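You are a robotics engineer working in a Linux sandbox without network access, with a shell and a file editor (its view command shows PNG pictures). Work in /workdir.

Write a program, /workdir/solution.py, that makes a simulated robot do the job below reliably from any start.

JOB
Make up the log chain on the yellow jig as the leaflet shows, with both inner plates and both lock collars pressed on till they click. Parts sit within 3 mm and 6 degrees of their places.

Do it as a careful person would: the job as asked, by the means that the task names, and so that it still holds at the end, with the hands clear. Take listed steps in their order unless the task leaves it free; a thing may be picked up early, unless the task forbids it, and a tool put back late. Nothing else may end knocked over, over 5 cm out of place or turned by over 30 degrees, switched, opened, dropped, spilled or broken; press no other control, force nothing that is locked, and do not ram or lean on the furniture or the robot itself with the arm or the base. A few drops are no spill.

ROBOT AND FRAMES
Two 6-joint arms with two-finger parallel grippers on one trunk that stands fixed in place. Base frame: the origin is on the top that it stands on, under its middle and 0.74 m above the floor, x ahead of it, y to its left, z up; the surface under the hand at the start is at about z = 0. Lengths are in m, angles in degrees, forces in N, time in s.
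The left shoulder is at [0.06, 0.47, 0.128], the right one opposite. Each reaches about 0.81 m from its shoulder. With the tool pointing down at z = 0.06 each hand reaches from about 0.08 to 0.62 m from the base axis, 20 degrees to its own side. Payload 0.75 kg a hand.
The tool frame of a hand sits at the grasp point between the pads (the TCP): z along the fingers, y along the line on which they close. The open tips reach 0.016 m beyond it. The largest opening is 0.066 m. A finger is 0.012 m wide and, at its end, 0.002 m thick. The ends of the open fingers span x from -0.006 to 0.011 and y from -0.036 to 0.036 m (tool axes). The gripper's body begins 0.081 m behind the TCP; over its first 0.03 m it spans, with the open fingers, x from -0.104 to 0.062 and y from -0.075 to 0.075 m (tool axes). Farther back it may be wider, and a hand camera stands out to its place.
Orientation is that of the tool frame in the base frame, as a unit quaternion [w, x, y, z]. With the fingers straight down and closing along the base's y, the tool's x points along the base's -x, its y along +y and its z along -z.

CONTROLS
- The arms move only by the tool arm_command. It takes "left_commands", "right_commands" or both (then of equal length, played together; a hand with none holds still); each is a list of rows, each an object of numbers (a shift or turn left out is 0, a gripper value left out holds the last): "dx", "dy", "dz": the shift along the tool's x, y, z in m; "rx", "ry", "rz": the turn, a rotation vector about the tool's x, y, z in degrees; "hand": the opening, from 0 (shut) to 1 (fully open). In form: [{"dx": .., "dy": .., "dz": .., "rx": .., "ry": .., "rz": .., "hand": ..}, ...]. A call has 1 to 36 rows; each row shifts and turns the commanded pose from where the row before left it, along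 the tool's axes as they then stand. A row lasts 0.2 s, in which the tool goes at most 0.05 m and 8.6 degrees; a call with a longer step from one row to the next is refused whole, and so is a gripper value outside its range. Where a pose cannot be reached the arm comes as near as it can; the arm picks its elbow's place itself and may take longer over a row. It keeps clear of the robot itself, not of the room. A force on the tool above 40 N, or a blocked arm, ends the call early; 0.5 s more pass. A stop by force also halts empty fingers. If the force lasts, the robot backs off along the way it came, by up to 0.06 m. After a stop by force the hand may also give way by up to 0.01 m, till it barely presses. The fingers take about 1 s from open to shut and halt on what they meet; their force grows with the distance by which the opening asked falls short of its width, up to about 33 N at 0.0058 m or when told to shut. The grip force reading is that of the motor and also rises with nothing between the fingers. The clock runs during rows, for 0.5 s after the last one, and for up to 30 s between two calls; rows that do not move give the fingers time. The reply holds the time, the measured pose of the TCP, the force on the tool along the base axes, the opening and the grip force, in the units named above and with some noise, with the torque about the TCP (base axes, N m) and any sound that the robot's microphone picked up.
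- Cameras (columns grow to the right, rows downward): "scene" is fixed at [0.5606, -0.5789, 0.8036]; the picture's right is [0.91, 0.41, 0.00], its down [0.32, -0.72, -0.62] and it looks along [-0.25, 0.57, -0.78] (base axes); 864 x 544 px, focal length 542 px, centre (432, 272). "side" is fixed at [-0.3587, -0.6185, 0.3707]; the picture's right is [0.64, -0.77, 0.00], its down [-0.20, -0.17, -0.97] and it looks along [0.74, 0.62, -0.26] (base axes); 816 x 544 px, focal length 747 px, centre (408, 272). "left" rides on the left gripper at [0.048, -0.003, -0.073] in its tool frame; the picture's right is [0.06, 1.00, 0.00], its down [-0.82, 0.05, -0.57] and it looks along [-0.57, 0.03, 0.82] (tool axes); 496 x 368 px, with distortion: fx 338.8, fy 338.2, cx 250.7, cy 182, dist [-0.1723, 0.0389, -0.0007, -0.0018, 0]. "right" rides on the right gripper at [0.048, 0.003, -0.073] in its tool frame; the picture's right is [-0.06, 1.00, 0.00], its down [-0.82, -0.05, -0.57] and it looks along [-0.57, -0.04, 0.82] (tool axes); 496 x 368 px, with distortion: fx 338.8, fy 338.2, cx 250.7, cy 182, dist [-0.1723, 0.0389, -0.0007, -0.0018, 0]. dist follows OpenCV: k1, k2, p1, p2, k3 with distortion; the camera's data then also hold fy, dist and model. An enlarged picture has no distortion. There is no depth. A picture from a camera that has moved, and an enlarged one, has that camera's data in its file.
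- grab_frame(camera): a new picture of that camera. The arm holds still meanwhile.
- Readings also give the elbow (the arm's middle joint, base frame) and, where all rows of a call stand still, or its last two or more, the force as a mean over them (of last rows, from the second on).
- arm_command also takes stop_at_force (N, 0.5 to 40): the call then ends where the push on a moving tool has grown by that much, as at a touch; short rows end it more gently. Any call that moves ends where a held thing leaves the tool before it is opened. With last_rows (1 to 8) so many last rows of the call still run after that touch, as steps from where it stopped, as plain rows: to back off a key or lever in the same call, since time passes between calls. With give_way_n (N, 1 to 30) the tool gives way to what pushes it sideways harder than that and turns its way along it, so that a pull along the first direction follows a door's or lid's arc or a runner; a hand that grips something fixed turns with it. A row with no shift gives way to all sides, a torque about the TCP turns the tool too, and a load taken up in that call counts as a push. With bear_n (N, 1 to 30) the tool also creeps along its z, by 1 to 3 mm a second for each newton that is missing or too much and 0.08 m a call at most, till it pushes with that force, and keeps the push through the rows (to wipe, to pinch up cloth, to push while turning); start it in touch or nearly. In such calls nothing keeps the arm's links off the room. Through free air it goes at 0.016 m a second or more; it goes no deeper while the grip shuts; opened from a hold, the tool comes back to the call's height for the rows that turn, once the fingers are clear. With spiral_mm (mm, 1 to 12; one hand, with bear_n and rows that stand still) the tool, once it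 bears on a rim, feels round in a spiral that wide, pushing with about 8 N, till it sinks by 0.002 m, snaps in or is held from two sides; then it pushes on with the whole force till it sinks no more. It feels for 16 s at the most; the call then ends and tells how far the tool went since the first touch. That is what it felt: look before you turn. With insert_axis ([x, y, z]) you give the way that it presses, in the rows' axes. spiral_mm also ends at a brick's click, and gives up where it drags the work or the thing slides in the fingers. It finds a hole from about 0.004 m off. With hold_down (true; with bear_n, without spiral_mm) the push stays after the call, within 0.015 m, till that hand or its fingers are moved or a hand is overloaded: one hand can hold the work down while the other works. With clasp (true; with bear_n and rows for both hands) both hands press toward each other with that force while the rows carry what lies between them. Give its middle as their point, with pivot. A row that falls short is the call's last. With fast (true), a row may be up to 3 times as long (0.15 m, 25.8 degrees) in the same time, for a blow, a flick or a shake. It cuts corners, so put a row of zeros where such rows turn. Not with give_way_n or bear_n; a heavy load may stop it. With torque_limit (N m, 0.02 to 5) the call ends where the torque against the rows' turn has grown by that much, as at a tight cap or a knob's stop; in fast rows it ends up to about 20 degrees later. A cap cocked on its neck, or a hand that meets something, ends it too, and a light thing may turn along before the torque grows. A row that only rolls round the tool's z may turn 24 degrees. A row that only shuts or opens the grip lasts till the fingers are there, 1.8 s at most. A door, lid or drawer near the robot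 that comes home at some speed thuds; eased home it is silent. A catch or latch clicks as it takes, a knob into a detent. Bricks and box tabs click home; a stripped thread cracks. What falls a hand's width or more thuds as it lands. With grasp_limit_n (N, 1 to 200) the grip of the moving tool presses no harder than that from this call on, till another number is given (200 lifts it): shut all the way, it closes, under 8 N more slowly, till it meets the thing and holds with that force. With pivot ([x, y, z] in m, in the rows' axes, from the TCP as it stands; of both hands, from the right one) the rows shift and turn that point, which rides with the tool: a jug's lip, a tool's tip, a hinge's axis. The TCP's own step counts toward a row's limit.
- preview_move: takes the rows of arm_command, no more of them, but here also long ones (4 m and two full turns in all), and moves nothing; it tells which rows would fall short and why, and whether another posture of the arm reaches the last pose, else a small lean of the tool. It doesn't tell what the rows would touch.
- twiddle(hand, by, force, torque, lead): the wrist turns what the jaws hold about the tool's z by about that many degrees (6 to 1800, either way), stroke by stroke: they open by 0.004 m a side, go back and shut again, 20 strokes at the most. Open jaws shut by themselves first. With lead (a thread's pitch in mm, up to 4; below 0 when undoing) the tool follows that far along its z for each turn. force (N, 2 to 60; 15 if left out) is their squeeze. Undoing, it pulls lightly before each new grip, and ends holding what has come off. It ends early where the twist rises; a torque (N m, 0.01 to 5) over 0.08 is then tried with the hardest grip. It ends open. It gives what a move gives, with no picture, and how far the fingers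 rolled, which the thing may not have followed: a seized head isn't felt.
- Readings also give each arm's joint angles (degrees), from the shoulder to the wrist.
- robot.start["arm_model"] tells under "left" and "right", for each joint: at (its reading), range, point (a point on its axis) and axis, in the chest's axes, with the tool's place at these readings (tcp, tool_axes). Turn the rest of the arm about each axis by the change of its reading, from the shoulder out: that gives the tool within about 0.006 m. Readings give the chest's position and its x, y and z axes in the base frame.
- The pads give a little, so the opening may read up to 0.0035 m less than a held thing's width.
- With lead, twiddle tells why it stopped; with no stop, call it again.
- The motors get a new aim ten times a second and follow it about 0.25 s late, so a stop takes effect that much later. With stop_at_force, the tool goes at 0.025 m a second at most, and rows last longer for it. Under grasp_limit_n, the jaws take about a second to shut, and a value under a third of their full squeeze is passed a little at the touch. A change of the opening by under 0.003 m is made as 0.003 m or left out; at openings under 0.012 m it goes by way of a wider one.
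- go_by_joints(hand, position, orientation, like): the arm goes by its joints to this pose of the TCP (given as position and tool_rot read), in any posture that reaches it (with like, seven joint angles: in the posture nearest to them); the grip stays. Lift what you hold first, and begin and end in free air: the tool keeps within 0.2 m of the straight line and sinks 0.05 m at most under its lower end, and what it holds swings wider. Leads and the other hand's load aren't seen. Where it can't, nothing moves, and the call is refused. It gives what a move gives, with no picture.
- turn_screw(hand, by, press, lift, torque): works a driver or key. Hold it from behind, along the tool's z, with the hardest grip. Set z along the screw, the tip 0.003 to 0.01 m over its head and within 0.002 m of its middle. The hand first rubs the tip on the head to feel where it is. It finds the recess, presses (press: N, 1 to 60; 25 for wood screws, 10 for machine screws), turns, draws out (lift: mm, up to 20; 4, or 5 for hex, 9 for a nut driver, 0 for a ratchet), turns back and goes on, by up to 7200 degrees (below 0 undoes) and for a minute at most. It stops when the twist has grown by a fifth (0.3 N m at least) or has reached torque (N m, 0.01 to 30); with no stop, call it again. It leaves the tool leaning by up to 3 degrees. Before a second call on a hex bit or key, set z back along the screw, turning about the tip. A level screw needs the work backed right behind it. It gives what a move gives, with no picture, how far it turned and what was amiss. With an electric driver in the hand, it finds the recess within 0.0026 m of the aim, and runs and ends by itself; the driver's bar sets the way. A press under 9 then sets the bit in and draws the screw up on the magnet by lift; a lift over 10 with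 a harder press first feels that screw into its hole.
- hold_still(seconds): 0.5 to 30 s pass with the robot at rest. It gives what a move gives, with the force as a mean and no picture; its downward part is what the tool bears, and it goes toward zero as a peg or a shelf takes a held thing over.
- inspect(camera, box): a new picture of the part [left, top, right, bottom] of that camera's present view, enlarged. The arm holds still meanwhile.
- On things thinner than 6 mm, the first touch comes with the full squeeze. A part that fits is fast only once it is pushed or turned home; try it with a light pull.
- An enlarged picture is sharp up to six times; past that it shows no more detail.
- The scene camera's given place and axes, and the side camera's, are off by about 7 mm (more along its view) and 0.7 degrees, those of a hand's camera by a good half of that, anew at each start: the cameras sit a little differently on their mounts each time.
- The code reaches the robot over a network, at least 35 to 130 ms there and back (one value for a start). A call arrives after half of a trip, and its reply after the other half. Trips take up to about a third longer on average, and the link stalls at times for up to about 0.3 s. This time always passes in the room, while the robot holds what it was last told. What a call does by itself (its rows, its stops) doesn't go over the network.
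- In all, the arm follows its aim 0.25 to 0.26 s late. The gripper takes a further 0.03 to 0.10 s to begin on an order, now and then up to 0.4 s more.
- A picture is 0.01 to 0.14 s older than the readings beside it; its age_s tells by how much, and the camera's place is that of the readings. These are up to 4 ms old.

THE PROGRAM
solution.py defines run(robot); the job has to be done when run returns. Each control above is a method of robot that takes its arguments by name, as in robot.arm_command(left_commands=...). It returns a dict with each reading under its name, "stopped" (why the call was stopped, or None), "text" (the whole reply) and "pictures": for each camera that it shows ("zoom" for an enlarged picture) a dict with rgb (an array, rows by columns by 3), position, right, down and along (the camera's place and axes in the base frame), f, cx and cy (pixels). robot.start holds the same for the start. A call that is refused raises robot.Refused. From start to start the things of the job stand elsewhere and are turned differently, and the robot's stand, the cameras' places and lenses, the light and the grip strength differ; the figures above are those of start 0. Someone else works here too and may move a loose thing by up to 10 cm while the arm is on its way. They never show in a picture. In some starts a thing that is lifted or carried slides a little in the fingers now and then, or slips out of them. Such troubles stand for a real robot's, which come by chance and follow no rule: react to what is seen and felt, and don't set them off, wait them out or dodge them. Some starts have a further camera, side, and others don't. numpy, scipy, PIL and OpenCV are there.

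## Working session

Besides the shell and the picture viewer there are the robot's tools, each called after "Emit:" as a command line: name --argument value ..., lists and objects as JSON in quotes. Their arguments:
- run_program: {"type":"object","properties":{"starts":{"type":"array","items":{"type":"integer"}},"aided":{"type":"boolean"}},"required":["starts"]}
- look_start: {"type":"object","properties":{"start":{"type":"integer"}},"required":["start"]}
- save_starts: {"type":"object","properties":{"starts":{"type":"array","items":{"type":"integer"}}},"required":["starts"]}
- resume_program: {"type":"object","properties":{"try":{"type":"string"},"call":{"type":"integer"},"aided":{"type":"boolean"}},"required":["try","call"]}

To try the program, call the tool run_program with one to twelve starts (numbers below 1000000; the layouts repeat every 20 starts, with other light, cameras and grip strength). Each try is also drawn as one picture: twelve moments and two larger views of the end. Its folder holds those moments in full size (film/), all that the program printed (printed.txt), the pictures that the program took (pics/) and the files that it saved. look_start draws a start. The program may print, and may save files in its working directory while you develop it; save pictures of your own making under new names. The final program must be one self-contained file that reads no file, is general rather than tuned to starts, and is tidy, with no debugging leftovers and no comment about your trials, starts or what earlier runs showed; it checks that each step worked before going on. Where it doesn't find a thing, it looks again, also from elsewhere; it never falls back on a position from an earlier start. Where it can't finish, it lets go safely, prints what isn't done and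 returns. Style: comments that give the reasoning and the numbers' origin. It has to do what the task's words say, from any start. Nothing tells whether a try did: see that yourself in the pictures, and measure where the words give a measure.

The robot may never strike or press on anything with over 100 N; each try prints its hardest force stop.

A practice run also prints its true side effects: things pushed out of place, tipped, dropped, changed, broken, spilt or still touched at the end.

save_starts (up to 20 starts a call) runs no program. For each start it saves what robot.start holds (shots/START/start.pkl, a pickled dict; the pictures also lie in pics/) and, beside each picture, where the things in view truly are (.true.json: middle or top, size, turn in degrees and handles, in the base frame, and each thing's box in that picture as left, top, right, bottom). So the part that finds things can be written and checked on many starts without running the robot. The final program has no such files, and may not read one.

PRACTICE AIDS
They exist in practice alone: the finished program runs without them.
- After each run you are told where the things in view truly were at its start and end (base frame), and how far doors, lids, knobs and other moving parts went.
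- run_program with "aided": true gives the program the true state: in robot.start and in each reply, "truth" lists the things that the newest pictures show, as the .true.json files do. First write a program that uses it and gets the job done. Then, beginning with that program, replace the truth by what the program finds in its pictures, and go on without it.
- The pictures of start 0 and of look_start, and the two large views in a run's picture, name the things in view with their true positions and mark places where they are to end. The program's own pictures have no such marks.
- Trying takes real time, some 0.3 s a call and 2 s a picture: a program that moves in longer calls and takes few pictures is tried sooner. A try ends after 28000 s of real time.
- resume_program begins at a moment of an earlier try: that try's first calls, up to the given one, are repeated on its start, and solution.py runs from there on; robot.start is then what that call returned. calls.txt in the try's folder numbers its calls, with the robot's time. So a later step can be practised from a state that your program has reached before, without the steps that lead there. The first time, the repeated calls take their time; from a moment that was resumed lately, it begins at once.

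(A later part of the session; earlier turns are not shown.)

```bash
cd /workdir && cat src/b_vision.py
```

```text
class Shape:
    """A rigid thing in its own frame: convex solids with upright round holes
    (to tell what hides what) and the edges that a picture shows of it."""

    def __init__(self):
        self.solids, self.tubes = [], []
        self.points, self.tangents = np.empty((0, 3)), np.empty((0, 3))
        self.corners = np.empty((0, 3))

    def solid(self, corners, holes=()):
        planes = np.unique(ConvexHull(corners).equations.round(4), axis=0)
        middle = corners.mean(axis=0)
        self.solids.append((planes, holes, corners, middle, np.linalg.norm(corners - middle, axis=1).max()))
        self.corners = np.vstack([self.corners, corners])
        self.reach = np.linalg.norm(self.corners, axis=1).max()
        return self

    def edge(self, line):
        """Sample a polyline about every mm; short ones more densely."""
        line = np.asarray(line, float)
        steps = np.diff(line, axis=0)
        run = np.r_[0, np.cumsum(np.linalg.norm(steps, axis=1))]
        count = max(round(run[-1]), min(48, round(3 * run[-1])))
        at = (np.arange(count) + 0.5) / count * run[-1]
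        i = np.searchsorted(run, at) - 1
        self.points = np.vstack([self.points, line[i] + unit(steps[i]) * (at - run[i])[:, None]])
        self.tangents = np.vstack([self.tangents, unit(steps[i])])
        return self

    def loop(self, outline, z):
        return self.edge(raised(np.vstack([outline, outline[:1]]), z))

    def slab(self, outline, bottom, top, holes=()):
        self.solid(np.vstack([raised(outline, bottom), raised(outline, top)]), holes)
        for z in (bottom, top):
            self.loop(outline, z)
            for x, y, radius in holes:
                self.loop(circle(x, y, radius), z)
        return self

    def turned(self, x, radius, bottom, top, bevel, foot_bevel=0, bore=0, bore_bevel=0):
        """A pin or ring round the upright line through (x, 0)."""
        rims = [(radius, bottom + foot_bevel), (radius, top - bevel), (radius - bevel, top)]
        self.solid(np.vstack([raised(circle(x, 0, r, 20), z) for r, z in rims]), [(x, 0, bore)] if bore else ())
        if bore:
            rims += [(bore + bore_bevel, top), (bore, top - bore_bevel), (bore, bottom + bore_bevel)]
        for r, z in rims:
            self.loop(circle(x, 0, r), z)
        self.tubes.append((x, radius, bottom + foot_bevel, top - bevel))
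        return self

    def cloud(self):
        """Points over the shape, for judging clearance: corners, edges and the flanks of round pieces."""
        flanks = [raised(circle(x, 0, radius, 8), z) for x, radius, bottom, top in self.tubes
                  for z in np.arange(bottom, top, 6)]
        points = np.vstack([self.corners, self.points, *flanks])
        return points[np.unique((points // 3).astype(int), axis=0, return_index=True)[1]]

    def edges_from(self, eye):
        """Edge points and tangents, with the flanks of round pieces as seen from the eye."""
        points, tangents = [self.points], [self.tangents]
        for x, radius, bottom, top in self.tubes:
            away = eye[:2] - (x, 0)
            spread = math.acos(min(1, radius / max(np.linalg.norm(away), 1e-6)))
            heights = np.linspace(bottom, top, 26)[1:-1] if top - bottom > 5 else np.empty(0)
            for angle in (heading(away) - spread, heading(away) + spread):
                points.append(np.outer(heights, Z) + (x + radius * math.cos(angle), radius * math.sin(angle), 0))
                tangents.append(np.tile(Z, (len(heights), 1)))
        return np.vstack(points), np.vstack(tangents)

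    def hides(self, points, eye, margin=-0.08):
        """Which of the lines from the points to the eye pass through the shape.
        The solids are taken a hair smaller, so that none hides its own edges."""
        hidden = np.zeros(len(points), bool)
        rays = eye - points
        for planes, holes, _, middle, radius in self.solids:
            share = np.clip(np.sum((middle - points) * rays, axis=1) / np.sum(rays * rays, axis=1), 0, 1)
            near = np.flatnonzero(~hidden & (np.linalg.norm(points + share[:, None] * rays - middle, axis=1)
                                             < radius + max(margin, 0)))
            if not len(near):
                continue
            height = points[near] @ planes[:, :3].T + planes[:, 3] - margin
            slope = rays[near] @ planes[:, :3].T
            slope[np.abs(slope) < 1e-9] = 1e-9
            crossing = -height / slope
            enter = np.maximum(np.where(slope < 0, crossing, 0).max(axis=1), 0)
            leave = np.minimum(np.where(slope > 0, crossing, 1).min(axis=1), 1)
            hit = enter < leave
            for x, y, bore in holes:
                ends = [np.linalg.norm(points[near, :2] + t[:, None] * rays[near, :2] - (x, y), axis=1)
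                        for t in (enter, leave)]
                hit &= np.maximum(*ends) > bore - margin
            hidden[near[hit]] = True
        return hidden


def circle(x, y, radius, sides=48):
    angles = np.arange(sides) * 2 * math.pi / sides
    return np.c_[x + radius * np.cos(angles), y + radius * np.sin(angles)]


def rectangle(x0, x1, y0, y1):
    return np.array([[x0, y0], [x1, y0], [x1, y1], [x0, y1]], float)


def stadium(half_pitch, radius, sides=10):
    angles = np.linspace(-math.pi / 2, math.pi / 2, sides + 1)
    end = np.c_[half_pitch + radius * np.cos(angles), radius * np.sin(angles)]
    return np.vstack([end, -end])


def raised(outline, z):
    return np.c_[outline, np.full(len(outline), float(z))]


def sureness(shift, degrees):
    """The information matrix of a pose with these standard deviations."""
    return np.diag(1 / np.r_[np.ones(3) * shift, np.ones(3) * degrees * DEG] ** 2)


def level_sureness(shift, degrees):
    """The same for a thing that can only slide and turn on what it lies on."""
    return sureness([shift, shift, 0.01], [0.01, 0.01, degrees])


class Body:
    """A shape at a pose."""

    def __init__(self, shape, at):
        self.shape, self.pose = shape, at

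    def hides(self, points, eye, **how):
        back = inverse(self.pose)
        return self.shape.hides(carry(back, points), carry(back, eye), **how)

    def may_hide(self, other, eye):
        """Whether the balls round the two bodies overlap as seen from the eye."""
        rays = [body.pose[:3, 3] - eye for body in (self, other)]
        spread = sum(math.asin(min(1, body.shape.reach / np.linalg.norm(ray))) for body, ray in zip((self, other), rays))
        return spread > 90 * DEG or unit(rays[0]) @ unit(rays[1]) > math.cos(spread)

    def placed(self, points):
        return carry(self.pose, points)

    def distance(self, points, enough):
        """How far the nearest of the points is from the body (a little too low near its corners)."""
        local = carry(inverse(self.pose), points)
        return min((planes[:, :3] @ local.T + planes[:, 3:]).max(axis=0).min(initial=enough)
                   for planes, *_ in self.shape.solids)


class Room:
    """The bodies that a hand has to keep clear of."""

    def __init__(self, bodies):
        self.cloud = np.vstack([np.empty((0, 3)), *(body.placed(body.shape.cloud) for body in bodies)])
        self.planes, boxes = [], []
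        for body in bodies:
            for planes, _, corners, *_ in body.shape.solids:
                self.planes.append(planes @ inverse(body.pose))
                boxes.append([body.placed(corners).min(axis=0), body.placed(corners).max(axis=0)])
        self.boxes = np.reshape(boxes, (-1, 2, 3))

    def clearance(self, bodies, enough=20, floor=0.0):
        """What doesn't rise above the floor is left out: the fingertips may come down on that."""
        least = enough
        for body in bodies:
            points = body.placed(body.shape.cloud)
            low, high = points.min(axis=0) - max(least, 1), points.max(axis=0) + max(least, 1)
            low[2] = max(low[2], floor + 1.2)
            near = np.all((self.boxes[:, 0] < high) & (self.boxes[:, 1] > low), axis=1)
            for planes in itertools.compress(self.planes, near):
                least = min(least, (planes[:, :3] @ points.T + planes[:, 3:]).max(axis=0).min())
            if near.any():
                least = body.distance(self.cloud[np.all((self.cloud < high) & (self.cloud > low), axis=1)], least)
        return least


def lowest(bodies):
    return min(body.placed(body.shape.corners)[:, 2].min() for body in bodies)


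class View:
    """An undistorted picture and the pose of its camera (x right, y down, z along)."""

    def __init__(self, picture, at, table=None):
        self.rgb, self.pose = picture["rgb"], at
        self.table = table                   # the table's colour in this camera
        # Pixel centres lie at half numbers in the camera's data, at whole ones in the array.
        self.f, self.centre = picture["f"], np.array([picture["cx"], picture["cy"]]) - 0.5
        self.size = np.array(self.rgb.shape[1::-1])
        smooth = cv2.GaussianBlur(self.rgb.astype(np.float32), (0, 0), 0.7)
        self.gx = cv2.Sobel(smooth, cv2.CV_32F, 1, 0, scale=1 / 8)
        self.gy = cv2.Sobel(smooth, cv2.CV_32F, 0, 1, scale=1 / 8)
        # Most of a picture is flat, so the median gradient measures its grain.
        self.grain = max(float(np.median(np.linalg.norm(self.gx[::3, ::3], axis=2))), 0.5)
        self.blinds = []                     # bodies that only hide: the fingers
        self.claimed = np.zeros(self.rgb.shape[:2], np.uint8)        # edges that are accounted for
        self.blurred = {}

    @property
    def eye(self):
        return self.pose[:3, 3]

    def project(self, points):
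        local = carry(inverse(self.pose), points)
        return local[..., :2] / np.maximum(local[..., 2:], 1) * self.f + self.centre

    def rays(self, pixels):
        flat = (np.asarray(pixels, float) - self.centre) / self.f
        return np.concatenate([flat, np.ones_like(flat[..., :1])], axis=-1) @ self.pose[:3, :3].T

    def on_level(self, pixels, z):
        rays = self.rays(pixels)
        return self.eye + rays * ((z - self.pose[2, 3]) / rays[..., 2:])

    def from_above(self, corner, size, z, step=1.0):
        """The picture laid on a level: an array indexed [x, y] from that corner on,
        and which of it the camera sees past the fingers."""
        first = carry(inverse(self.pose), [*corner, z])
        local = (first + step * np.arange(size[0])[:, None, None] * self.pose[0, :3]).astype(np.float32) \
            + (step * np.arange(size[1])[:, None] * self.pose[1, :3]).astype(np.float32)
        pixels = local[..., :2] / np.maximum(local[..., 2:], 1) * np.float32(self.f) + self.centre.astype(np.float32)
        free = np.ones(self.rgb.shape[:2], np.uint8)
        for blind in self.blinds:
            for _, _, corners, *_ in blind.shape.solids:
                outline = cv2.convexHull(self.project(blind.placed(corners)).astype(np.int32))
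                cv2.polylines(cv2.fillConvexPoly(free, outline, 0), [outline], True, 0, 5)
        if step not in self.blurred:
            fineness = step * self.f / np.linalg.norm(self.eye - self.on_level(self.centre, 0))
            self.blurred[step] = cv2.GaussianBlur(self.rgb, (0, 0), max(0.6, 0.5 * fineness)).astype(np.float32)
        return (cv2.remap(self.blurred[step], pixels, None, cv2.INTER_LINEAR, borderMode=cv2.BORDER_REPLICATE),
                cv2.remap(free, pixels, None, cv2.INTER_NEAREST) > 0)

    def footprint(self, area, margin=0):
        """The rectangle of an area that a hand's camera sees, without the far and slanting part."""
        corners = self.on_level(np.array([[0, 0], [1, 0], [1, 0.7], [0, 0.7]]) * self.size, 0)[:, :2]
        return np.clip([corners.min(axis=0) - margin, corners.max(axis=0) + margin], *area)

    def table_colour(self, area):
        image, seen = self.from_above(area[0], ((area[1] - area[0]) / 5).astype(int), 0, 5)
        return np.median(image[seen], axis=0)

    def holds(self, pixels, border=3):
        return np.all((pixels > border) & (pixels < self.size - 1 - border), axis=-1)

    def visible_edges(self, body, scene, spacing=5):
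        """Points of the body's edges that the camera can see, about so many pixels
        apart: in the body's frame, in the picture, their normals there, and what
        share they are of those that it would see with nothing in the way."""
        eye = self.eye
        own_eye = carry(inverse(body.pose), eye)
        points, tangents = body.shape.edges_from(own_eye)
        every = max(1, round(spacing * np.linalg.norm(own_eye) / self.f))
        points, tangents = points[::every], tangents[::every]
        facing = ~body.shape.hides(points, own_eye)
        world = body.placed(points)
        pixels = self.project(world)
        seen = np.flatnonzero(facing & self.holds(pixels))
        for other in scene:
            if other is not body and other.may_hide(body, eye):
                seen = seen[~other.hides(world[seen], eye)]
        for blind in self.blinds:
            seen = seen[~blind.hides(world[seen], eye, margin=0.6)]
        along = unit(self.project(carry(body.pose, points[seen] + 0.1 * tangents[seen])) - pixels[seen])
        return points[seen], pixels[seen], along[:, ::-1] * (1, -1), len(seen) / max(facing.sum(), 1)

    def contrast(self, pixels, normals, reach):
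        """How steeply the colour changes across an edge, in units of the grain,
        at each half pixel along its normal."""
        offsets = np.arange(-2 * reach, 2 * reach + 1) / 2
        along = normals[:, ::-1] * (-1, 1)
        line = pixels[:, None] + offsets[:, None] * normals[:, None]
        gx = gy = 0
        for shift in (-2, 0, 2):
            where = (line + shift * along[:, None]).astype(np.float32)
            gx = gx + cv2.remap(self.gx, where, None, cv2.INTER_CUBIC) / 3
            gy = gy + cv2.remap(self.gy, where, None, cv2.INTER_CUBIC) / 3
        across, lengthwise = (np.linalg.norm(gx * d[:, None, :1] + gy * d[:, None, 1:], axis=2)
                              for d in (normals, along))
        return offsets, across / self.grain, lengthwise / self.grain

    def edge_candidates(self, pixels, normals, reach):
        """For each point the four likeliest edges along its normal: offset and weight."""
        offsets, across, lengthwise = self.contrast(pixels, normals, reach)
        before, peak, after = across[:, :-2], across[:, 1:-1], across[:, 2:]
        found = (peak > before) & (peak >= after)
        where = offsets[1:-1] + 0.25 * (after - before) / np.maximum(2 * peak - before - after, 1e-6) * found
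        # An edge counts half at 2.5 grains, and less if it runs across the model's.
        strength = np.maximum(peak - 1.5 * lengthwise[:, 1:-1], 0) * found
        weight = strength ** 3 / (strength ** 3 + 2.5 ** 3)
        best = np.argsort(-weight * np.exp(-(where / reach) ** 2), axis=1)[:, :4]
        return np.take_along_axis(where, best, 1), np.take_along_axis(weight, best, 1)

    def support(self, body, scene):
        """The share of the body's visible edges that the picture shows, and the share that is visible."""
        _, pixels, normals, visible = self.visible_edges(body, scene)
        if len(pixels) < 8:
            return 0.0, 0.0
        where, weight = self.edge_candidates(pixels, normals, 3)
        hits = np.max(weight * np.exp(-0.5 * (where / 0.9) ** 2), axis=1)
        hits *= self.claimed[tuple(np.round(pixels).astype(int).T[::-1])] == 0
        # The four directions count about alike, so long straight sides can't outvote the rest.
        directions = np.round(np.arctan2(*normals.T) / (45 * DEG)).astype(int) % 4
        counts = np.bincount(directions, minlength=4) + len(hits) / 100
        return float(np.average(np.bincount(directions, hits, 4) / counts, weights=counts ** 0.3)), visible

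    def claim(self, body, scene):
        """Put the body's edges down to it, so that they speak for nothing else."""
        for x, y in np.round(self.visible_edges(body, scene, 1)[1]).astype(int).tolist():
            cv2.circle(self.claimed, (x, y), 2, 1, -1)

    def tinted(self, rgb, tint):
        """Which of these colours have the tint: ranges of red over green and of green
        over blue, as logarithms and taken against the table, which undoes the colour cast."""
        chroma = -np.diff(np.log(rgb + 8.0) - np.log(self.table + 8.0))
        return np.all((chroma > np.array(tint)[:, 0]) & (chroma < np.array(tint)[:, 1]), axis=-1) | (rgb[..., 1] > 245)

    def colours(self, points):
        return cv2.remap(self.rgb, self.project(points).astype(np.float32)[None], None, cv2.INTER_LINEAR)[0]


def fit(views, scene, free, used=None, reaches=(8, 3)):
    """Move what is free until the edges of the bodies in `used` (default: the
    scene) lie on the pictures'. `free` maps a body, or a view for its camera,
    to the information matrix of its present pose. Returns the information
    that the pictures alone gave, six rows for each of `free` in turn."""
    start = {thing: thing.pose.copy() for thing in free}
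    columns = {thing: slice(6 * i, 6 * i + 6) for i, thing in enumerate(free)}
    prior = block_diag(*free.values())
    gained = np.zeros_like(prior)
    for reach in reaches:
        found = []
        for view, body in itertools.product(views, scene if used is None else used):
            points, pixels, normals, _ = view.visible_edges(body, scene)
            if not len(points):
                continue
            to_camera = inverse(view.pose) @ body.pose
            local = carry(to_camera, points)
            pull = np.c_[normals, -np.sum(normals * local[:, :2], axis=1) / local[:, 2]] * view.f / local[:, 2:]
            slope = np.zeros((len(points), len(prior)))
            if view in free:
                slope[:, columns[view]] = -np.c_[pull, np.cross(local, pull)]
            if body in free:
                own = pull @ to_camera[:3, :3]
                slope[:, columns[body]] = np.c_[own, np.cross(points, own)]
            found.append((slope, *view.edge_candidates(pixels, normals, reach)))
        if not found:
            break
        slope, where, weight = map(np.vstack, zip(*found))
        drift = np.concatenate([six(inverse(start[thing]) @ thing.pose) for thing in free])
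        step = np.zeros(len(prior))
        # Each point is shared out among its candidates, ever more narrowly.
        for width in np.geomspace(reach / 2, max(0.6, reach / 8), 12):
            share = weight * np.exp(-0.5 * ((where - (slope @ step)[:, None]) / width) ** 2)
            share /= share.sum(axis=1, keepdims=True) + 0.25
            # Neighbouring points err together, so each counts as good to twice the width.
            share /= (2 * width) ** 2
            gained = slope.T @ (slope * share.sum(axis=1)[:, None])
            step = np.linalg.solve(gained + prior, slope.T @ np.sum(share * where, axis=1) - prior @ drift)
        for thing in free:
            thing.pose = thing.pose @ pose(step[columns[thing]][:3], step[columns[thing]][3:])
    return gained


class Sweep:
    """A search for shapes over a rectangle of the table, on a grid of the given step."""

    def __init__(self, view, area, step, margin):
        self.view, self.step, self.margin = view, step, math.ceil(margin / step)
        self.corner = area[0]
        self.size = np.ceil((area[1] - area[0]) / step).astype(int) + 1
        self.middle = np.r_[area.mean(axis=0), 0]
        self.fields = {}

    def field(self, z):
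        """The picture's edges laid on a level, as complex numbers of at most unit size
        at twice their normal's angle: those along a model's edge add up, others cancel."""
        if z not in self.fields:
            image, seen = self.view.from_above(self.corner - self.margin * self.step,
                                               self.size + 2 * self.margin, z, self.step)
            slopes = cv2.Sobel(image, cv2.CV_32F, 0, 1) + 1j * cv2.Sobel(image, cv2.CV_32F, 1, 0)
            field = np.einsum("ijk,ijk->ij", slopes, slopes)
            # An edge counts half where it is three times as steep as the wood's usual grain.
            usual = np.median(np.abs(field[seen][::3])) if seen.any() else 0
            self.fields[z] = (field / (np.abs(field) + 9 * usual + 10) * seen).astype(np.complex64)
        return self.fields[z]

    def match(self, kind, stance):
        """At each place of the grid, the share of the kind's edges that the picture shows."""
        shape = kind.shape
        eye = self.view.eye - self.middle
        points, tangents = shape.edges_from(carry(inverse(stance), eye))
        every = max(1, len(points) // 100)
        points, tangents = points[::every], tangents[::every]
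        seen = ~shape.hides(points, carry(inverse(stance), eye))
        points, tangents = carry(stance, points[seen]), tangents[seen] @ stance[:3, :3].T
        # Points slide along their line of sight on to a few levels.
        rays = (eye - points) / (eye - points)[:, 2:]
        levels = np.round(points[:, 2] / (4 * self.step)) * 4 * self.step
        cells = np.round((points + rays * (levels - points[:, 2])[:, None])[:, :2] / self.step).astype(int)
        along = unit((tangents - rays * tangents[:, 2:])[:, :2])
        weights = -(along @ (1, -1j)).astype(np.complex64) ** 2
        total = np.zeros(self.size, np.complex64)
        # With their mean taken off, the wood's parallel lines score nothing; nor would a rail's.
        weights -= weights.mean() * bool(kind.holds)
        for z, (i, j), weight in zip(levels, np.clip(cells + self.margin, 0, 2 * self.margin), weights):
            total += self.field(z)[i:i + self.size[0], j:j + self.size[1]] * weight
        return total.real / len(points)

    def candidates(self, kind, stances, count):
        """The best matches that lie apart: score and pose."""
        scores, which = np.zeros(self.size, np.float32), np.zeros(self.size, int)
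        for i, stance in enumerate(stances):
            match = self.match(kind, stance)
            which[match > scores] = i
            scores = np.maximum(scores, match)
        if kind.tint:
            image, _ = self.view.from_above(self.corner, self.size, 8, self.step)
            near = cv2.blur(self.view.tinted(image, kind.tint).astype(np.float32), (int(2 * kind.radius / self.step),) * 2)
            scores *= np.minimum(near / 0.12, 1)
        for _ in range(count):
            i, j = np.unravel_index(scores.argmax(), scores.shape)
            if scores[i, j] < 0.2:
                return
            yield pose([*(self.corner + self.step * np.array([i, j])), 0]) @ stances[which[i, j]]
            scores[max(i - 5, 0):i + 6, max(j - 5, 0):j + 6] = 0
```

```bash
cd /workdir && cat src/c_kin.py src/d_parts.py
```

```text
class Linkage:
    """One arm as its motors read it: waist, shoulder, elbow, forearm roll,
    wrist pitch and wrist roll, the last three meeting in one point."""

    MOVING = [0, 1, 3, 4, 5, 6]          # the robot lists a seventh, fixed joint
    AXES = np.array([Z, Y, Y, Z, Y, Z])

    def __init__(self, start, side):
        model = start["arm_model"][side]
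        chest = pose(np.array(start["chest position"]) * 1000,
                     nearest_rotation(np.array(start["chest axes"]).T))
        points = carry(chest, np.array(model["point"])[self.MOVING] * 1000)
        axes = np.array(model["axis"])[self.MOVING] @ chest[:3, :3].T
        at = np.array(model["at"])[self.MOVING] * DEG
        tool = chest @ pose(np.array(model["tcp"]) * 1000,
                            nearest_rotation(np.array(model["tool_axes"]).T))
        self.shoulder, elbow, wrist = points[1], points[2], points[4]
        upper, fore = elbow - self.shoulder, wrist - elbow
        self.lengths = np.linalg.norm([upper, fore, tool[:3, 3] - wrist], axis=1)
        # Own angles: the heading of the arm's plane, then turns about the axes
        # above, all zero with the arm stretched straight up.
        across = np.cross(Z, unit((wrist - self.shoulder) * [1, 1, 0]))
        own = np.array([Z, across, across, unit(fore), axes[4] * np.sign(axes[4] @ across), tool[:3, 2]])
        self.signs = np.sign(np.sum(own * axes, axis=1))
        self.zeros = np.zeros(6)
        self.zeros = self.solve(tool, near=np.zeros(6)) - self.signs * at
        ends = self.zeros[:, None] + self.signs[:, None] * np.array(model["range"])[self.MOVING] * DEG
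        self.low, self.high = ends.min(axis=1), ends.max(axis=1)

    def angles(self, readings):
        return self.zeros + self.signs * np.array(readings)[self.MOVING] * DEG

    def chain(self, q):
        """The tool's pose, and a point on and the direction of each joint's axis."""
        rotation, point = np.eye(3), self.shoulder
        points, axes = np.empty((6, 3)), np.empty((6, 3))
        for i, length in enumerate((0, self.lengths[0], self.lengths[1], 0, 0, self.lengths[2])):
            points[i], axes[i] = point, rotation @ self.AXES[i]
            rotation = rotation @ turn(self.AXES[i] * q[i])
            point = point + rotation[:, 2] * length
        return pose(point, rotation), points, axes

    def tool(self, q):
        return self.chain(q)[0]

    def jacobian(self, q):
        tool, points, axes = self.chain(q)
        return np.vstack([np.cross(axes, tool[:3, 3] - points).T, axes.T])

    def solve(self, tool, near=None):
        """Joint angles (elbow up, wrist bent down) for a pose; None beyond reach."""
        a, b, c = self.lengths
        w = tool[:3, 3] - c * tool[:3, 2] - self.shoulder
        cosine = (w @ w - a * a - b * b) / (2 * a * b)
        if abs(cosine) > 1:
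            return None
        elbow = math.acos(cosine)
        shoulder = math.atan2(math.hypot(w[0], w[1]), w[2]) - math.atan2(b * math.sin(elbow), a + b * cosine)
        r = (turn(Z * heading(w)) @ turn(Y * (shoulder + elbow))).T @ tool[:3, :3]
        q = np.array([heading(w), shoulder, elbow, math.atan2(r[1, 2], r[0, 2]),
                      math.acos(np.clip(r[2, 2], -1, 1)), math.atan2(r[2, 1], -r[2, 0])])
        centre = self.zeros if near is None else near
        q[[0, 5]] = centre[[0, 5]] + wrapped(q[[0, 5]] - centre[[0, 5]])
        return q


# Sizes of the kit, measured in enlarged pictures. Each part's frame has its
# origin in the middle of its underside, x along its length and z up.
HALF_PITCH, PLATE_RADIUS, PLATE = 33.0, 15.8, 4.0
ENDS = (-HALF_PITCH, HALF_PITCH)
OUTLINE = stadium(HALF_PITCH, PLATE_RADIUS)
SPUR_TIP = 39.8
SPUR = np.array([[22, PLATE_RADIUS], [5, SPUR_TIP], [-5, SPUR_TIP], [-22, PLATE_RADIUS]])
JIG_TOP, RIB_TOP, PAD_TOP, PEG_TOP, RAIL_TOP = 12.0, 15.7, 16.3, 42.6, 12.0
PIN_RADIUS, PIN_TOP, BUSH_RADIUS, BUSH_TOP = 5.45, 57.0, 8.2, 35.0
SHIM_TOP = 2.0


def plate_shape(bore=0):
    return Shape().slab(OUTLINE, 0, PLATE, [(x, 0, bore) for x in ENDS] if bore else ())


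def link_shape(radius, top, bevel, bore=0):
    link = plate_shape(bore)
    for x in ENDS:
        link.turned(x, radius, PLATE, top, bevel, 0, bore, bevel)
    return link


def jig_shape():
    jig = Shape().slab(rectangle(-134.4, 134.4, -35.5, 35.5), 0, JIG_TOP)
    for side in (-1, 1):
        jig.slab(rectangle(side * 50.4, side * 119.5, -18.5, 18.5), JIG_TOP, PAD_TOP)
        jig.slab(rectangle(-41.5, 41.5, side * 17.3, side * 21.5), JIG_TOP, RIB_TOP)
        jig.turned(side * 3 * HALF_PITCH, 5.35, PAD_TOP, PEG_TOP, 2)
        for y in (-27, 27):
            jig.loop(circle(side * 125, y, 3.5), JIG_TOP + 1)
    return jig


def rails_shape(length, apart):
    rails = Shape()
    for y in (-apart / 2, apart / 2):
        rails.slab(rectangle(-length / 2, length / 2, y - 4, y + 4), 0, RAIL_TOP)
        for x in (5 - length / 2, length / 2 - 5):
            rails.loop(circle(x, y, 3.5), RAIL_TOP + 1)
    return rails


def leaflet_shape():
    face = np.array([[0, -210, 0], [0, 210, 0], [193, 210, 265], [193, -210, 265], [0, -210, 0]], float)
    return Shape().solid(np.vstack([face[:4], face[2:4] * (1, 1, 0)])).edge(face)


def stand_shape():
    """A block that holds another job's tools upright: an arbor, a drill and a thumb screw."""
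    stand = Shape().slab(rectangle(-20, 130, -20, 20), 0, 35).turned(110, 9, 35, 41, 0.5)
    stand.turned(0, 12, 35, 58, 0.5).turned(0, 16.5, 58, 63.5, 0.5).turned(0, 8, 63.5, 116, 0.5).loop(circle(0, 0, 4), 116)
    return stand.solid(np.vstack([raised(circle(60, 0, 3, 4), z) for z in (35, 114)]))


class Hold:
    """Two opposite sides of a part that the fingertips can pinch: the point midway between
    their top edges, how far apart and how high they are, and how unwelcome the hold is.
    A round one can be pinched from any side, the others only along the part's y."""

    def __init__(self, top, width, height, is_round=False, cost=0.0):
        self.top, self.width, self.height = np.array(top, float), width, height
        self.is_round, self.cost = is_round, cost


class Kind:
    """A sort of thing to look for. `period` is the turn in degrees after which it looks the
    same (0 if round), `face` holds points of its top, where its tint is judged, and `leans`
    the turns about its x and y with which it may lean on something."""

    def __init__(self, name, count, shape, period, face=(), tint=None, holds=(), leans=()):
        self.name, self.count, self.shape, self.period = name, count, shape, period
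        self.face, self.tint, self.holds, self.leans = np.array(face), tint, holds, leans
        self.centre = (shape.corners.min(axis=0) + shape.corners.max(axis=0)) / 2 * Z
        self.radius = np.linalg.norm(shape.corners[:, :2], axis=1).max()
        self.step = 1.25 if self.radius < 20 else 2.5 if self.radius < 100 else 3.5      # of the search's grid

    def turns(self):
        """The turns about its axis after which it fits the same place again."""
        return [pose(rotation=Z * yaw * DEG) for yaw in range(0, 360, self.period or 15)]

    def stances(self):
        """Poses over the origin in which it may rest: level, or leaning on a rail or the like."""
        yaws = np.arange(0, self.period or 1, min(6, 120 * self.step / self.radius))
        found = [pose(Z * z, Z * yaw * DEG) for yaw in yaws for z in ((0, RAIL_TOP) if self.leans else (0,))]
        for lean, yaw in itertools.product(self.leans, yaws if self.period else range(0, 360, 30)):
            found.append(self.grounded(turn(Z * yaw * DEG) @ turn(np.array([*lean, 0]) * DEG)))
        return found

    def grounded(self, rotation):
        """The pose over the origin in which it touches the table when turned so."""
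        at = pose(-rotation @ self.centre, rotation)
        return lifted(at, -lowest([Body(self.shape, at)]))


def ring_kind(name, count, tint, radius, height, bore, bevel=0, leans=()):
    shape = (Shape().turned(0, radius, 0, height, bevel, bevel, bore, bevel) if bevel
             else Shape().slab(circle(0, 0, radius), 0, height, [(0, 0, bore)]))
    return Kind(name, count, shape, 0, raised(circle(0, 0, (radius + bore) / 2, 16), height), tint,
                [Hold(Z * height, 2 * radius, height, is_round=True)], leans)


def link_kind(name, count, radius, top, bevel, bore=0):
    """A link hangs askew from a pin, so that hold serves only to bring it into the open."""
    by_a_pin = [Hold((x, 0, top), 2 * radius, top - PLATE, is_round=True, cost=3) for x in ENDS]
    return Kind(name, count, link_shape(radius, top, bevel, bore), 180, PLATE_FACE, STEEL, PLATE_HOLDS + by_a_pin)


# Tints against the wood (see View.tinted), each about twice as wide as what pictures show.
STEEL, BRASS = ((-0.3, 0.05), (-0.5, 0.05)), ((-0.12, 0.25), (0.06, 2))
PAPER = ((-0.3, -0.035), (-0.5, -0.1))
RED, BLUE = ((0.25, 2), (-0.4, 0.3)), ((-2, -0.22), (-2, -0.25))
PLATE_FACE = raised(np.array(list(itertools.product(np.linspace(-20, 20, 7), (-9, 0, 9)))), PLATE)
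PLATE_HOLDS = [Hold((x, 0, PLATE), 2 * PLATE_RADIUS, PLATE, cost=abs(x) / 12) for x in (0, -10, 10, -20, 20)]
# The spur plate is taken from its back to the spur's tip, or else beside the spur.
SPUR_HOLDS = [Hold((0, (SPUR_TIP - PLATE_RADIUS) / 2, PLATE), SPUR_TIP + PLATE_RADIUS, PLATE),
              *(Hold((x, 0, PLATE), 2 * PLATE_RADIUS, PLATE, cost=2.5) for x in (-30, 30))]
# With one end on a rail a plate slopes by up to 14 degrees, with one side on it by twice that.
SLOPES, ROLLS = ((0, -13), (0, 13)), ((-27, 0), (27, 0))

PIN_LINK = link_kind("pin link", 1, PIN_RADIUS, PIN_TOP, 1.5)
BUSH_LINK = link_kind("bush link", 2, BUSH_RADIUS, BUSH_TOP, 0.6, 5.9)
ROLLER = ring_kind("roller", 4, STEEL, 14, 26, 9, 1)
INNER_PLATE = Kind("inner plate", 2, plate_shape(8.75), 180, PLATE_FACE, STEEL, PLATE_HOLDS, SLOPES + ROLLS)
SHIM = ring_kind("shim", 2, BRASS, 12.2, SHIM_TOP, 6.55, leans=((18, 0), (35, 0), (52, 0)))
SPUR_PLATE = Kind("spur plate", 1, plate_shape(5.9).slab(SPUR, 0, PLATE), 360, PLATE_FACE, RED, SPUR_HOLDS, SLOPES)
COLLAR = ring_kind("lock collar", 2, BLUE, 10.6, 11, 5.8, 1)
PARTS = (PIN_LINK, BUSH_LINK, ROLLER, INNER_PLATE, SHIM, SPUR_PLATE, COLLAR)

JIG = jig_shape()
LEAFLET = Kind("leaflet", 2, leaflet_shape(), 360, [(3.5, y, 5) for y in range(-200, 201, 20)], PAPER)
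FIXTURES = (LEAFLET, Kind("shim rails", 1, rails_shape(110, 15), 180),
            Kind("plate rails", 1, rails_shape(240, 66), 180), Kind("tool stand", 1, stand_shape(), 360))

PINCH = np.array([4.0, 0, 16])           # midway between the fingertips, in the tool frame
TIP_HALF_WIDTH, OPENING = 5.0, 66.0


@functools.lru_cache(maxsize=256)
def finger_shape(gap):
    """Both fingers in the tool frame: wedges, measured at the tip and 35 mm behind it."""
    tip = np.array([[9.1, 0, 16], [-1, 0, 16], [-1, 1.6, 16], [9.1, 1.6, 16]]) + Y * gap / 2
    middle = np.array([[15.7, 3.8, -19], [-13.8, 3.5, -19], [-14.3, 17, -19], [16, 17.3, -19]]) + Y * gap / 2
    fingers = Shape()
    for mirror in ((1, 1, 1), (1, -1, 1)):
        fingers.solid(np.vstack([tip, 2 * middle - tip]) * mirror).edge(np.vstack([tip, tip[:1]]) * mirror)
        for line in zip(tip * mirror, middle * mirror):
            fingers.edge(line)
    return fingers


def fingertip_height(tool, gap):
    """How high the lowest inner corner of the fingertips is."""
    return carry(tool, PINCH)[2] - abs(tool[2, 0]) * TIP_HALF_WIDTH - abs(tool[2, 1]) * gap / 2


def palm_shape():
    """The gripper's body, as the robot's description gives it, and the camera's housing."""
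    body = np.array(list(itertools.product(np.linspace(-104, 62, 7), np.linspace(-75, 75, 6), (-81, -140))))
    camera = np.array(list(itertools.product((30, 55, 80), (-25, 0, 25), (-62, -110))), float)
    return Shape().solid(body).solid(camera)


PALM = palm_shape()


def hand_at(tool, gap):
    return [Body(finger_shape(round(gap, 1)), tool), Body(PALM, tool)]


def column(x, y, radius, top):
    return Body(Shape().solid(np.vstack([raised(circle(0, 0, radius, 10), z) for z in (0, top)])), pose((x, y, 0)))
```

```bash
cd /workdir && cat src/e_arm.py
```

```text
class Setback(Exception):
    """A step didn't go as it should; the caller looks again and retries."""


def camera_pose(picture):
    axes = np.column_stack([picture["right"], picture["down"], picture["along"]])
    return pose(np.array(picture["position"]) * 1000, nearest_rotation(axes))


def cautious(information, shift, degrees):
    """A fit's information, allowing for errors that the fit cannot know of."""
    return np.linalg.inv(4 * np.linalg.inv(information + sureness(100, 30)) + np.linalg.inv(sureness(shift, degrees)))


def eased(start, end, pace=6):
    """Values from start to end, a row each: at most `pace` apart, slowly at first and last."""
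    if abs(end - start) < 0.1:
        return [end]
    speeds = np.r_[0.5, np.ones(int(abs(end - start) / pace) + 1), 0.5, 0.2]
    return start + (end - start) * np.cumsum(speeds) / speeds.sum()


RUN_UP = 24                              # mm above its goal from where an exact approach begins
LEANS = ((0, 0), (16, 0), (-16, 0), (0, 15), (0, -15), (32, 0), (-32, 0))


class Arm:
    """One arm with its hand camera. Poses are true ones over the table; joint
    angles are those that the motors read."""

    # What the readings leave out: where the arm's foot stands, an offset in each
    # joint (the waist's is part of the foot's) and how the camera sits on the hand.
    DOUBT = np.r_[40, 40, 8, np.array([0.7, 0.7, 5, 0.01, 1.2, 1.2, 4, 3, 2]) * DEG, [4] * 3, [0.4 * DEG] * 3]
    # The controller keeps the waist from turning over 76.5 degrees towards the trunk.
    INWARD = 74 * DEG

    def __init__(self, robot, side):
        self.robot, self.side = robot, side
        self.outward = 1 if side == "left" else -1
        self.linkage = Linkage(robot.start, side)
        self.take(robot.start)
        self.given_mount = inverse(self.linkage.tool(self.q)) @ camera_pose(robot.start["pictures"][side])
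        self.sightings = []
        self.adopt(np.zeros(18))
        self.aim = self.q.copy()
        self.lag = np.zeros(6)
        self.held, self.hold, self.in_hand = None, None, None     # a part, by what, and its pose in the tool frame
        self.table, self.parked = None, False
        # Room for the lag before each joint's end. The shoulder leans back no farther
        # than over its own foot (a wall may be near), and the elbow is never straight.
        self.low, self.high = self.linkage.low + 4 * DEG, self.linkage.high - 3 * DEG
        self.low[1:5] = np.array([-14, 22, -75, 25]) * DEG
        self.high[3] = 75 * DEG
        self.low[0], self.high[0] = sorted((-self.outward * self.INWARD, self.outward * 45 * DEG))

    # ---- readings and calibration

    def take(self, reply):
        """Joint angles from all readings: the tool's place is finer than the angles' 0.1 degrees."""
        def reading(name):
            return np.array(reply[f"{self.side}_{name}"])

        q = self.linkage.angles(reading("joint angles"))
        tool = self.linkage.tool(q)
        misses = np.r_[reading("position") * 1000 - tool[:3, 3],
                       turn_of(quaternion_matrix(reading("tool_rot")) @ tool[:3, :3].T), np.zeros(6)]
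        noise = np.r_[[0.1] * 3, [0.08 * DEG] * 3, [0.05 * DEG] * 6]
        slopes = np.vstack([self.linkage.jacobian(q), np.eye(6)])
        self.q = q + np.linalg.lstsq(slopes / noise[:, None], misses / noise, rcond=None)[0]
        self.gap, self.squeeze = reading("gripper_width") * 1000, reading("grasp_force")
        self.force = reading("force")
        self.reply = reply

    def adopt(self, errors):
        self.errors = errors
        shoulder = pose(self.linkage.shoulder)
        self.foot = shoulder @ pose(errors[:3], errors[3:6]) @ inverse(shoulder)
        self.offsets = errors[6:12]
        self.mount = self.given_mount @ pose(errors[12:15], errors[15:])

    def tool(self, q=None):
        return self.foot @ self.linkage.tool((self.q if q is None else q) + self.offsets)

    def joints(self, tool):
        """The joint angles for a pose of the tool, or None if it can't be had."""
        q = self.linkage.solve(inverse(self.foot) @ tool, near=np.zeros(6))
        if q is None:
            return None
        q = q - self.offsets
        return q if np.all(q > self.low) and np.all(q < self.high) else None

    def misses(self, errors):
        """How far from their known poses the things were seen, in standard deviations."""
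        self.adopt(errors)
        return np.array([root @ six((inverse(jig.pose) @ self.tool(q) if jig else np.eye(4)) @ self.mount @ seen)
                         for q, jig, seen, root in self.sightings])

    def learn(self, view, seen_at, information, jig=None):
        """Refit the errors with one more sighting: of the jig or, without one, of
        the fingers, whose frame is the tool's."""
        trust = cautious(information, 0.5, 0.12) if jig else cautious(information, 0.1, 0.3)
        self.sightings.append((view.q, jig, inverse(view.pose) @ seen_at, np.linalg.cholesky(trust).T))
        self.calibrate()

    def calibrate(self):
        errors = self.errors
        for _ in range(4):
            now = self.misses(errors)
            slopes = np.stack([self.misses(errors + step) - now
                               for step in np.diag(self.DOUBT) * 1e-3], axis=-1) * 1e3
            weight = 1 / np.sqrt(1 + np.sum(now ** 2, axis=1) / 30)
            slopes = np.vstack([(slopes * weight[:, None, None]).reshape(-1, 18), np.eye(18)])
            misses = np.r_[(now * weight[:, None]).ravel(), errors / self.DOUBT]
            errors = errors - np.linalg.lstsq(slopes, misses, rcond=None)[0] * self.DOUBT
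        self.adopt(errors)

    # ---- pictures

    def look(self, points=None):
        """A picture, enlarged to take in the given points."""
        box = np.array([[0, 0], [496, 368]])
        if points is not None:
            local = carry(inverse(self.tool() @ self.mount), points)
            flat = local[:, :2] / np.maximum(local[:, 2:], 1)
            # The lens draws a point at radius r in by about 1 / (1 + 0.17 r^2).
            pixels = flat / (1 + 0.17 * np.minimum(np.sum(flat ** 2, axis=1, keepdims=True), 1.5)) * 338 + (250, 183)
            box = np.array([np.clip(pixels.min(axis=0) - 10, 0, box[1] - 90), np.clip(pixels.max(axis=0) + 10, 90, box[1])])
        picture = self.robot.inspect(camera=self.side, box=box.astype(int).ravel().tolist())["pictures"]["zoom"]
        q = self.linkage.solve(camera_pose(picture) @ inverse(self.given_mount), near=self.q)
        self.q = self.q if q is None else q
        view = View(picture, self.tool() @ self.mount, self.table)
        view.q, view.blinds = self.q, hand_at(self.tool(), self.gap)[:1]
        return view

    # ---- motion

    def sag(self, q):
        """The aim that makes up for the arm's weight: about 1.25 degrees in the
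        shoulder at half a metre's reach, and 0.6 in the elbow under a level forearm."""
        fore = math.sin(q[1] + q[2])
        return np.array([0, -0.75 * (math.sin(q[1]) + fore), -0.6 * fore, 0, 0, 0]) * DEG

    def command(self, rows):
        self.take(self.robot.arm_command(**{self.side + "_commands": rows}))
        self.parked = False
        trouble = self.reply["stopped"] or ("a pose was out of reach" if "out of reach" in self.reply["text"] else None)
        if trouble:
            self.regain_aim()
            raise Setback(trouble)

    def send(self, aims, gap=None):
        """One row for each aim, or more where a row would be too long."""
        rows, last = [], self.aim
        for aim in aims:
            step = six(inverse(self.linkage.tool(last)) @ self.linkage.tool(aim))
            count = 1 + int(max(np.linalg.norm(step[:3]) / 46, np.linalg.norm(step[3:]) / (8.2 * DEG)))
            tools = [self.linkage.tool(q) for q in np.linspace(last, aim, count + 1)]
            for before, after in zip(tools, tools[1:]):
                step = six(inverse(before) @ after) / np.repeat((1000, DEG), 3)
                rows.append(dict(zip(("dx", "dy", "dz", "rx", "ry", "rz"), step.tolist())))
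            last = aim
        if gap is not None:
            rows[0]["hand"] = min(gap / OPENING, 1)
        for i in range(0, len(rows), 36):
            self.command(rows[i:i + 36])
        self.aim = last

    def set_gap(self, gap):
        """Open or shut the fingers. The second row covers the gripper's late start."""
        self.command([{"hand": min(gap / OPENING, 1)}, {}])

    def regain_aim(self):
        """Rows are steps from the commanded pose, which is unknown at first and
        after a stop; a move by joints to where the tool is sets it anew."""
        self.lag = self.sag(self.q)
        self.aim = self.q + self.lag
        tool = self.linkage.tool(self.aim)
        vector = turn_of(tool)
        angle = np.linalg.norm(vector)
        try:
            self.take(self.robot.go_by_joints(
                hand=self.side, position=(tool[:3, 3] / 1000).tolist(), like=list(self.reply[self.side + "_joint angles"]),
                orientation=[math.cos(angle / 2), *(unit(vector) * math.sin(angle / 2)).tolist()]))
        except self.robot.Refused:
            self.aim = self.q.copy()

    def reachable(self, tool):
        """Like joints(), for a pose near the present one, without the margins kept in planning."""
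        q = self.linkage.solve(inverse(self.foot) @ tool, near=self.q)
        if q is None:
            raise Setback("a pose was out of reach")
        return q - self.offsets

    def run_through(self, tools):
        """Lead the tool through these poses, a row each, aiming off by the lag."""
        self.send([self.reachable(tool) + self.lag for tool in tools])

    def bodies(self, q=None, gap=None):
        """The hand and what it holds."""
        tool = self.tool(q)
        held = [Body(self.held.shape, tool @ self.in_hand)] if self.held else []
        return hand_at(tool, self.gap if gap is None else gap) + held

    def above(self, q, height):
        """Joint angles that put the lowest point of hand and load so high, as
        nearly straight above where q has them as the arm can."""
        tool = self.tool(q)
        rise = height - lowest(self.bodies(q))
        outward = unit((tool[:3, 3] - self.linkage.shoulder) * (1, 1, 0))
        for shift in sorted(range(-120, 130, 6), key=abs) if rise > 1 else ():
            higher = self.joints(pose(Z * rise + outward * shift) @ tool)
            if higher is not None:
                return higher
        return q

    def travel(self, goal, room, gap=None):
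        """Go to these joint angles by the lowest arch that clears everything,
        if need be drawing the hand in on the way."""
        least = min(lowest(self.bodies(q)) for q in (self.q, goal))
        widest = max(self.gap, gap or 0)
        for tuck, height in itertools.product((0, 15, 30), np.arange(max(least, 20), 300, 12)):
            ends = [self.above(q, height) for q in (self.q, goal)]
            corners = [ends[0], np.mean(ends, axis=0) + np.array([0, -1, 1.2, 0, -0.2, 0]) * tuck * DEG, ends[1]]
            if self.is_free(corners, room, widest):
                return self.glide([self.q, *corners[::1 if tuck else 2], goal], gap)
        raise Setback("there is no free way")

    def is_free(self, corners, room, gap):
        """Under way the tool may be 14 mm off its path; near the path's ends, where it is slow, less."""
        count = 2 + int(np.abs(np.diff(corners, axis=0)).max() / (3 * DEG))
        path = np.vstack([np.linspace(corners[0], corners[1], count), np.linspace(corners[1], corners[2], count)[1:]])
        places = np.array([self.tool(q)[:3, 3] for q in path])
        needed = np.minimum(*[room.clearance(self.bodies(path[i], gap)) - 2 + 0.5 * np.linalg.norm(places - places[i], axis=1)
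                              for i in (0, -1)])
        return all(room.clearance(self.bodies(q, gap), 14) >= min(need, 14) and np.all(q > self.low - 3 * DEG)
                   for q, need in zip(path[1:], needed[1:]))

    def glide(self, corners, gap=None):
        """Run along a polyline of joint angles, easing in and out and slowing at its corners."""
        aims = []
        for start, end in zip(corners, corners[1:]):
            step = six(inverse(self.linkage.tool(start)) @ self.linkage.tool(end))
            rows = max(np.linalg.norm(step[:3]) / 42, np.linalg.norm(step[3:]) / (7.6 * DEG), abs(end[5] - start[5]) / (9 * DEG))
            if rows > 0.05:
                speeds = np.r_[0.4, np.ones(math.ceil(rows - 0.5)), 0.4]
                aims += [q + self.sag(q) for q in start + np.outer(np.cumsum(speeds) / speeds.sum(), end - start)]
        self.send(aims + [corners[-1] + self.sag(corners[-1])], gap)
        self.lag = self.sag(corners[-1])

    def miss(self, goal, points):
        """How far sideways these points of the tool frame are from where the goal would put them."""
        return np.linalg.norm((carry(self.tool(), points) - carry(goal, points))[:, :2], axis=1).max()

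    def settle(self, goal, points, tolerance, tries=5, shaft=0):
        """Bring the tool nearer to a pose than friction lets it stop by itself. Coming
        always from above and from the same side, each joint lags by the same amount,
        which the next try makes up for. The last `shaft` mm are straight down."""
        outward = (goal[:3, 3] - self.linkage.shoulder) * (1, 1, 0)
        # The waist sticks within 0.3 degrees and the shoulder within up to 1 (9 mm), either way.
        away = Z * RUN_UP + np.cross(Z, outward) * 1.1 * DEG
        way = [Z * shaft + away * share for share in (0, 0.5, 1, 0.75, 0.45, 0.22, 0.08, 0)[0 if shaft else 1:]]
        way += [Z * height for height in eased(shaft, 0)]
        for attempt in range(tries):
            self.run_through([pose(offset) @ goal for offset in way])
            miss, high = self.miss(goal, points), self.tool()[2, 3] - goal[2, 3]
            good = miss < tolerance + 0.08 * attempt and abs(high) < 1.5
            if not good or tries == 1:
                self.lag = self.lag + (self.reachable(goal) - self.q) * (1 if miss > 1.2 or abs(high) > 1.5 else 0.7)
            if good:
                break
        return miss

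    def lower(self, start, goal, push=3.0):
        """Go straight down from start to goal, where it stops short aiming up to `push` mm
        deeper (about 1.2 N a mm). Returns how far above the goal the tool has stayed."""
        self.run_through([lifted(goal, height) for height in eased(start[2, 3] - goal[2, 3], 0)])
        deeper = 0
        while (short := self.tool()[2, 3] - goal[2, 3]) > 0.4 and deeper < push:
            deeper = min(push, deeper + short + 0.2)
            self.run_through([lifted(goal, -deeper)])
        return short

    def rise(self, height):
        """Go straight up from where the tool is. The lag changes sides as the joints turn back."""
        start = self.tool()
        self.lag = 2 * self.sag(self.q) - self.lag
        self.lag[[0, 3, 5]] = 0
        self.run_through([lifted(start, height - rest) for rest in eased(height, 0, 12)])

    def stations(self, point, distance, sight):
        """Joint angles from which the camera sees a point so far away, `sight`
        degrees from the tool's axis (the fingertips are at 26), and the tool's lean."""
        ray = turn(-Y * sight * DEG) @ Z
        for (pitch, roll), yaw in itertools.product(LEANS, range(0, 360, 20)):
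            rotation = turn(Z * yaw * DEG) @ DOWN @ turn(np.array([roll, pitch, 0]) * DEG)
            q = self.joints(pose(point - rotation @ (self.mount[:3, 3] + ray * distance), rotation))
            if q is not None:
                yield q, (pitch, roll)
```

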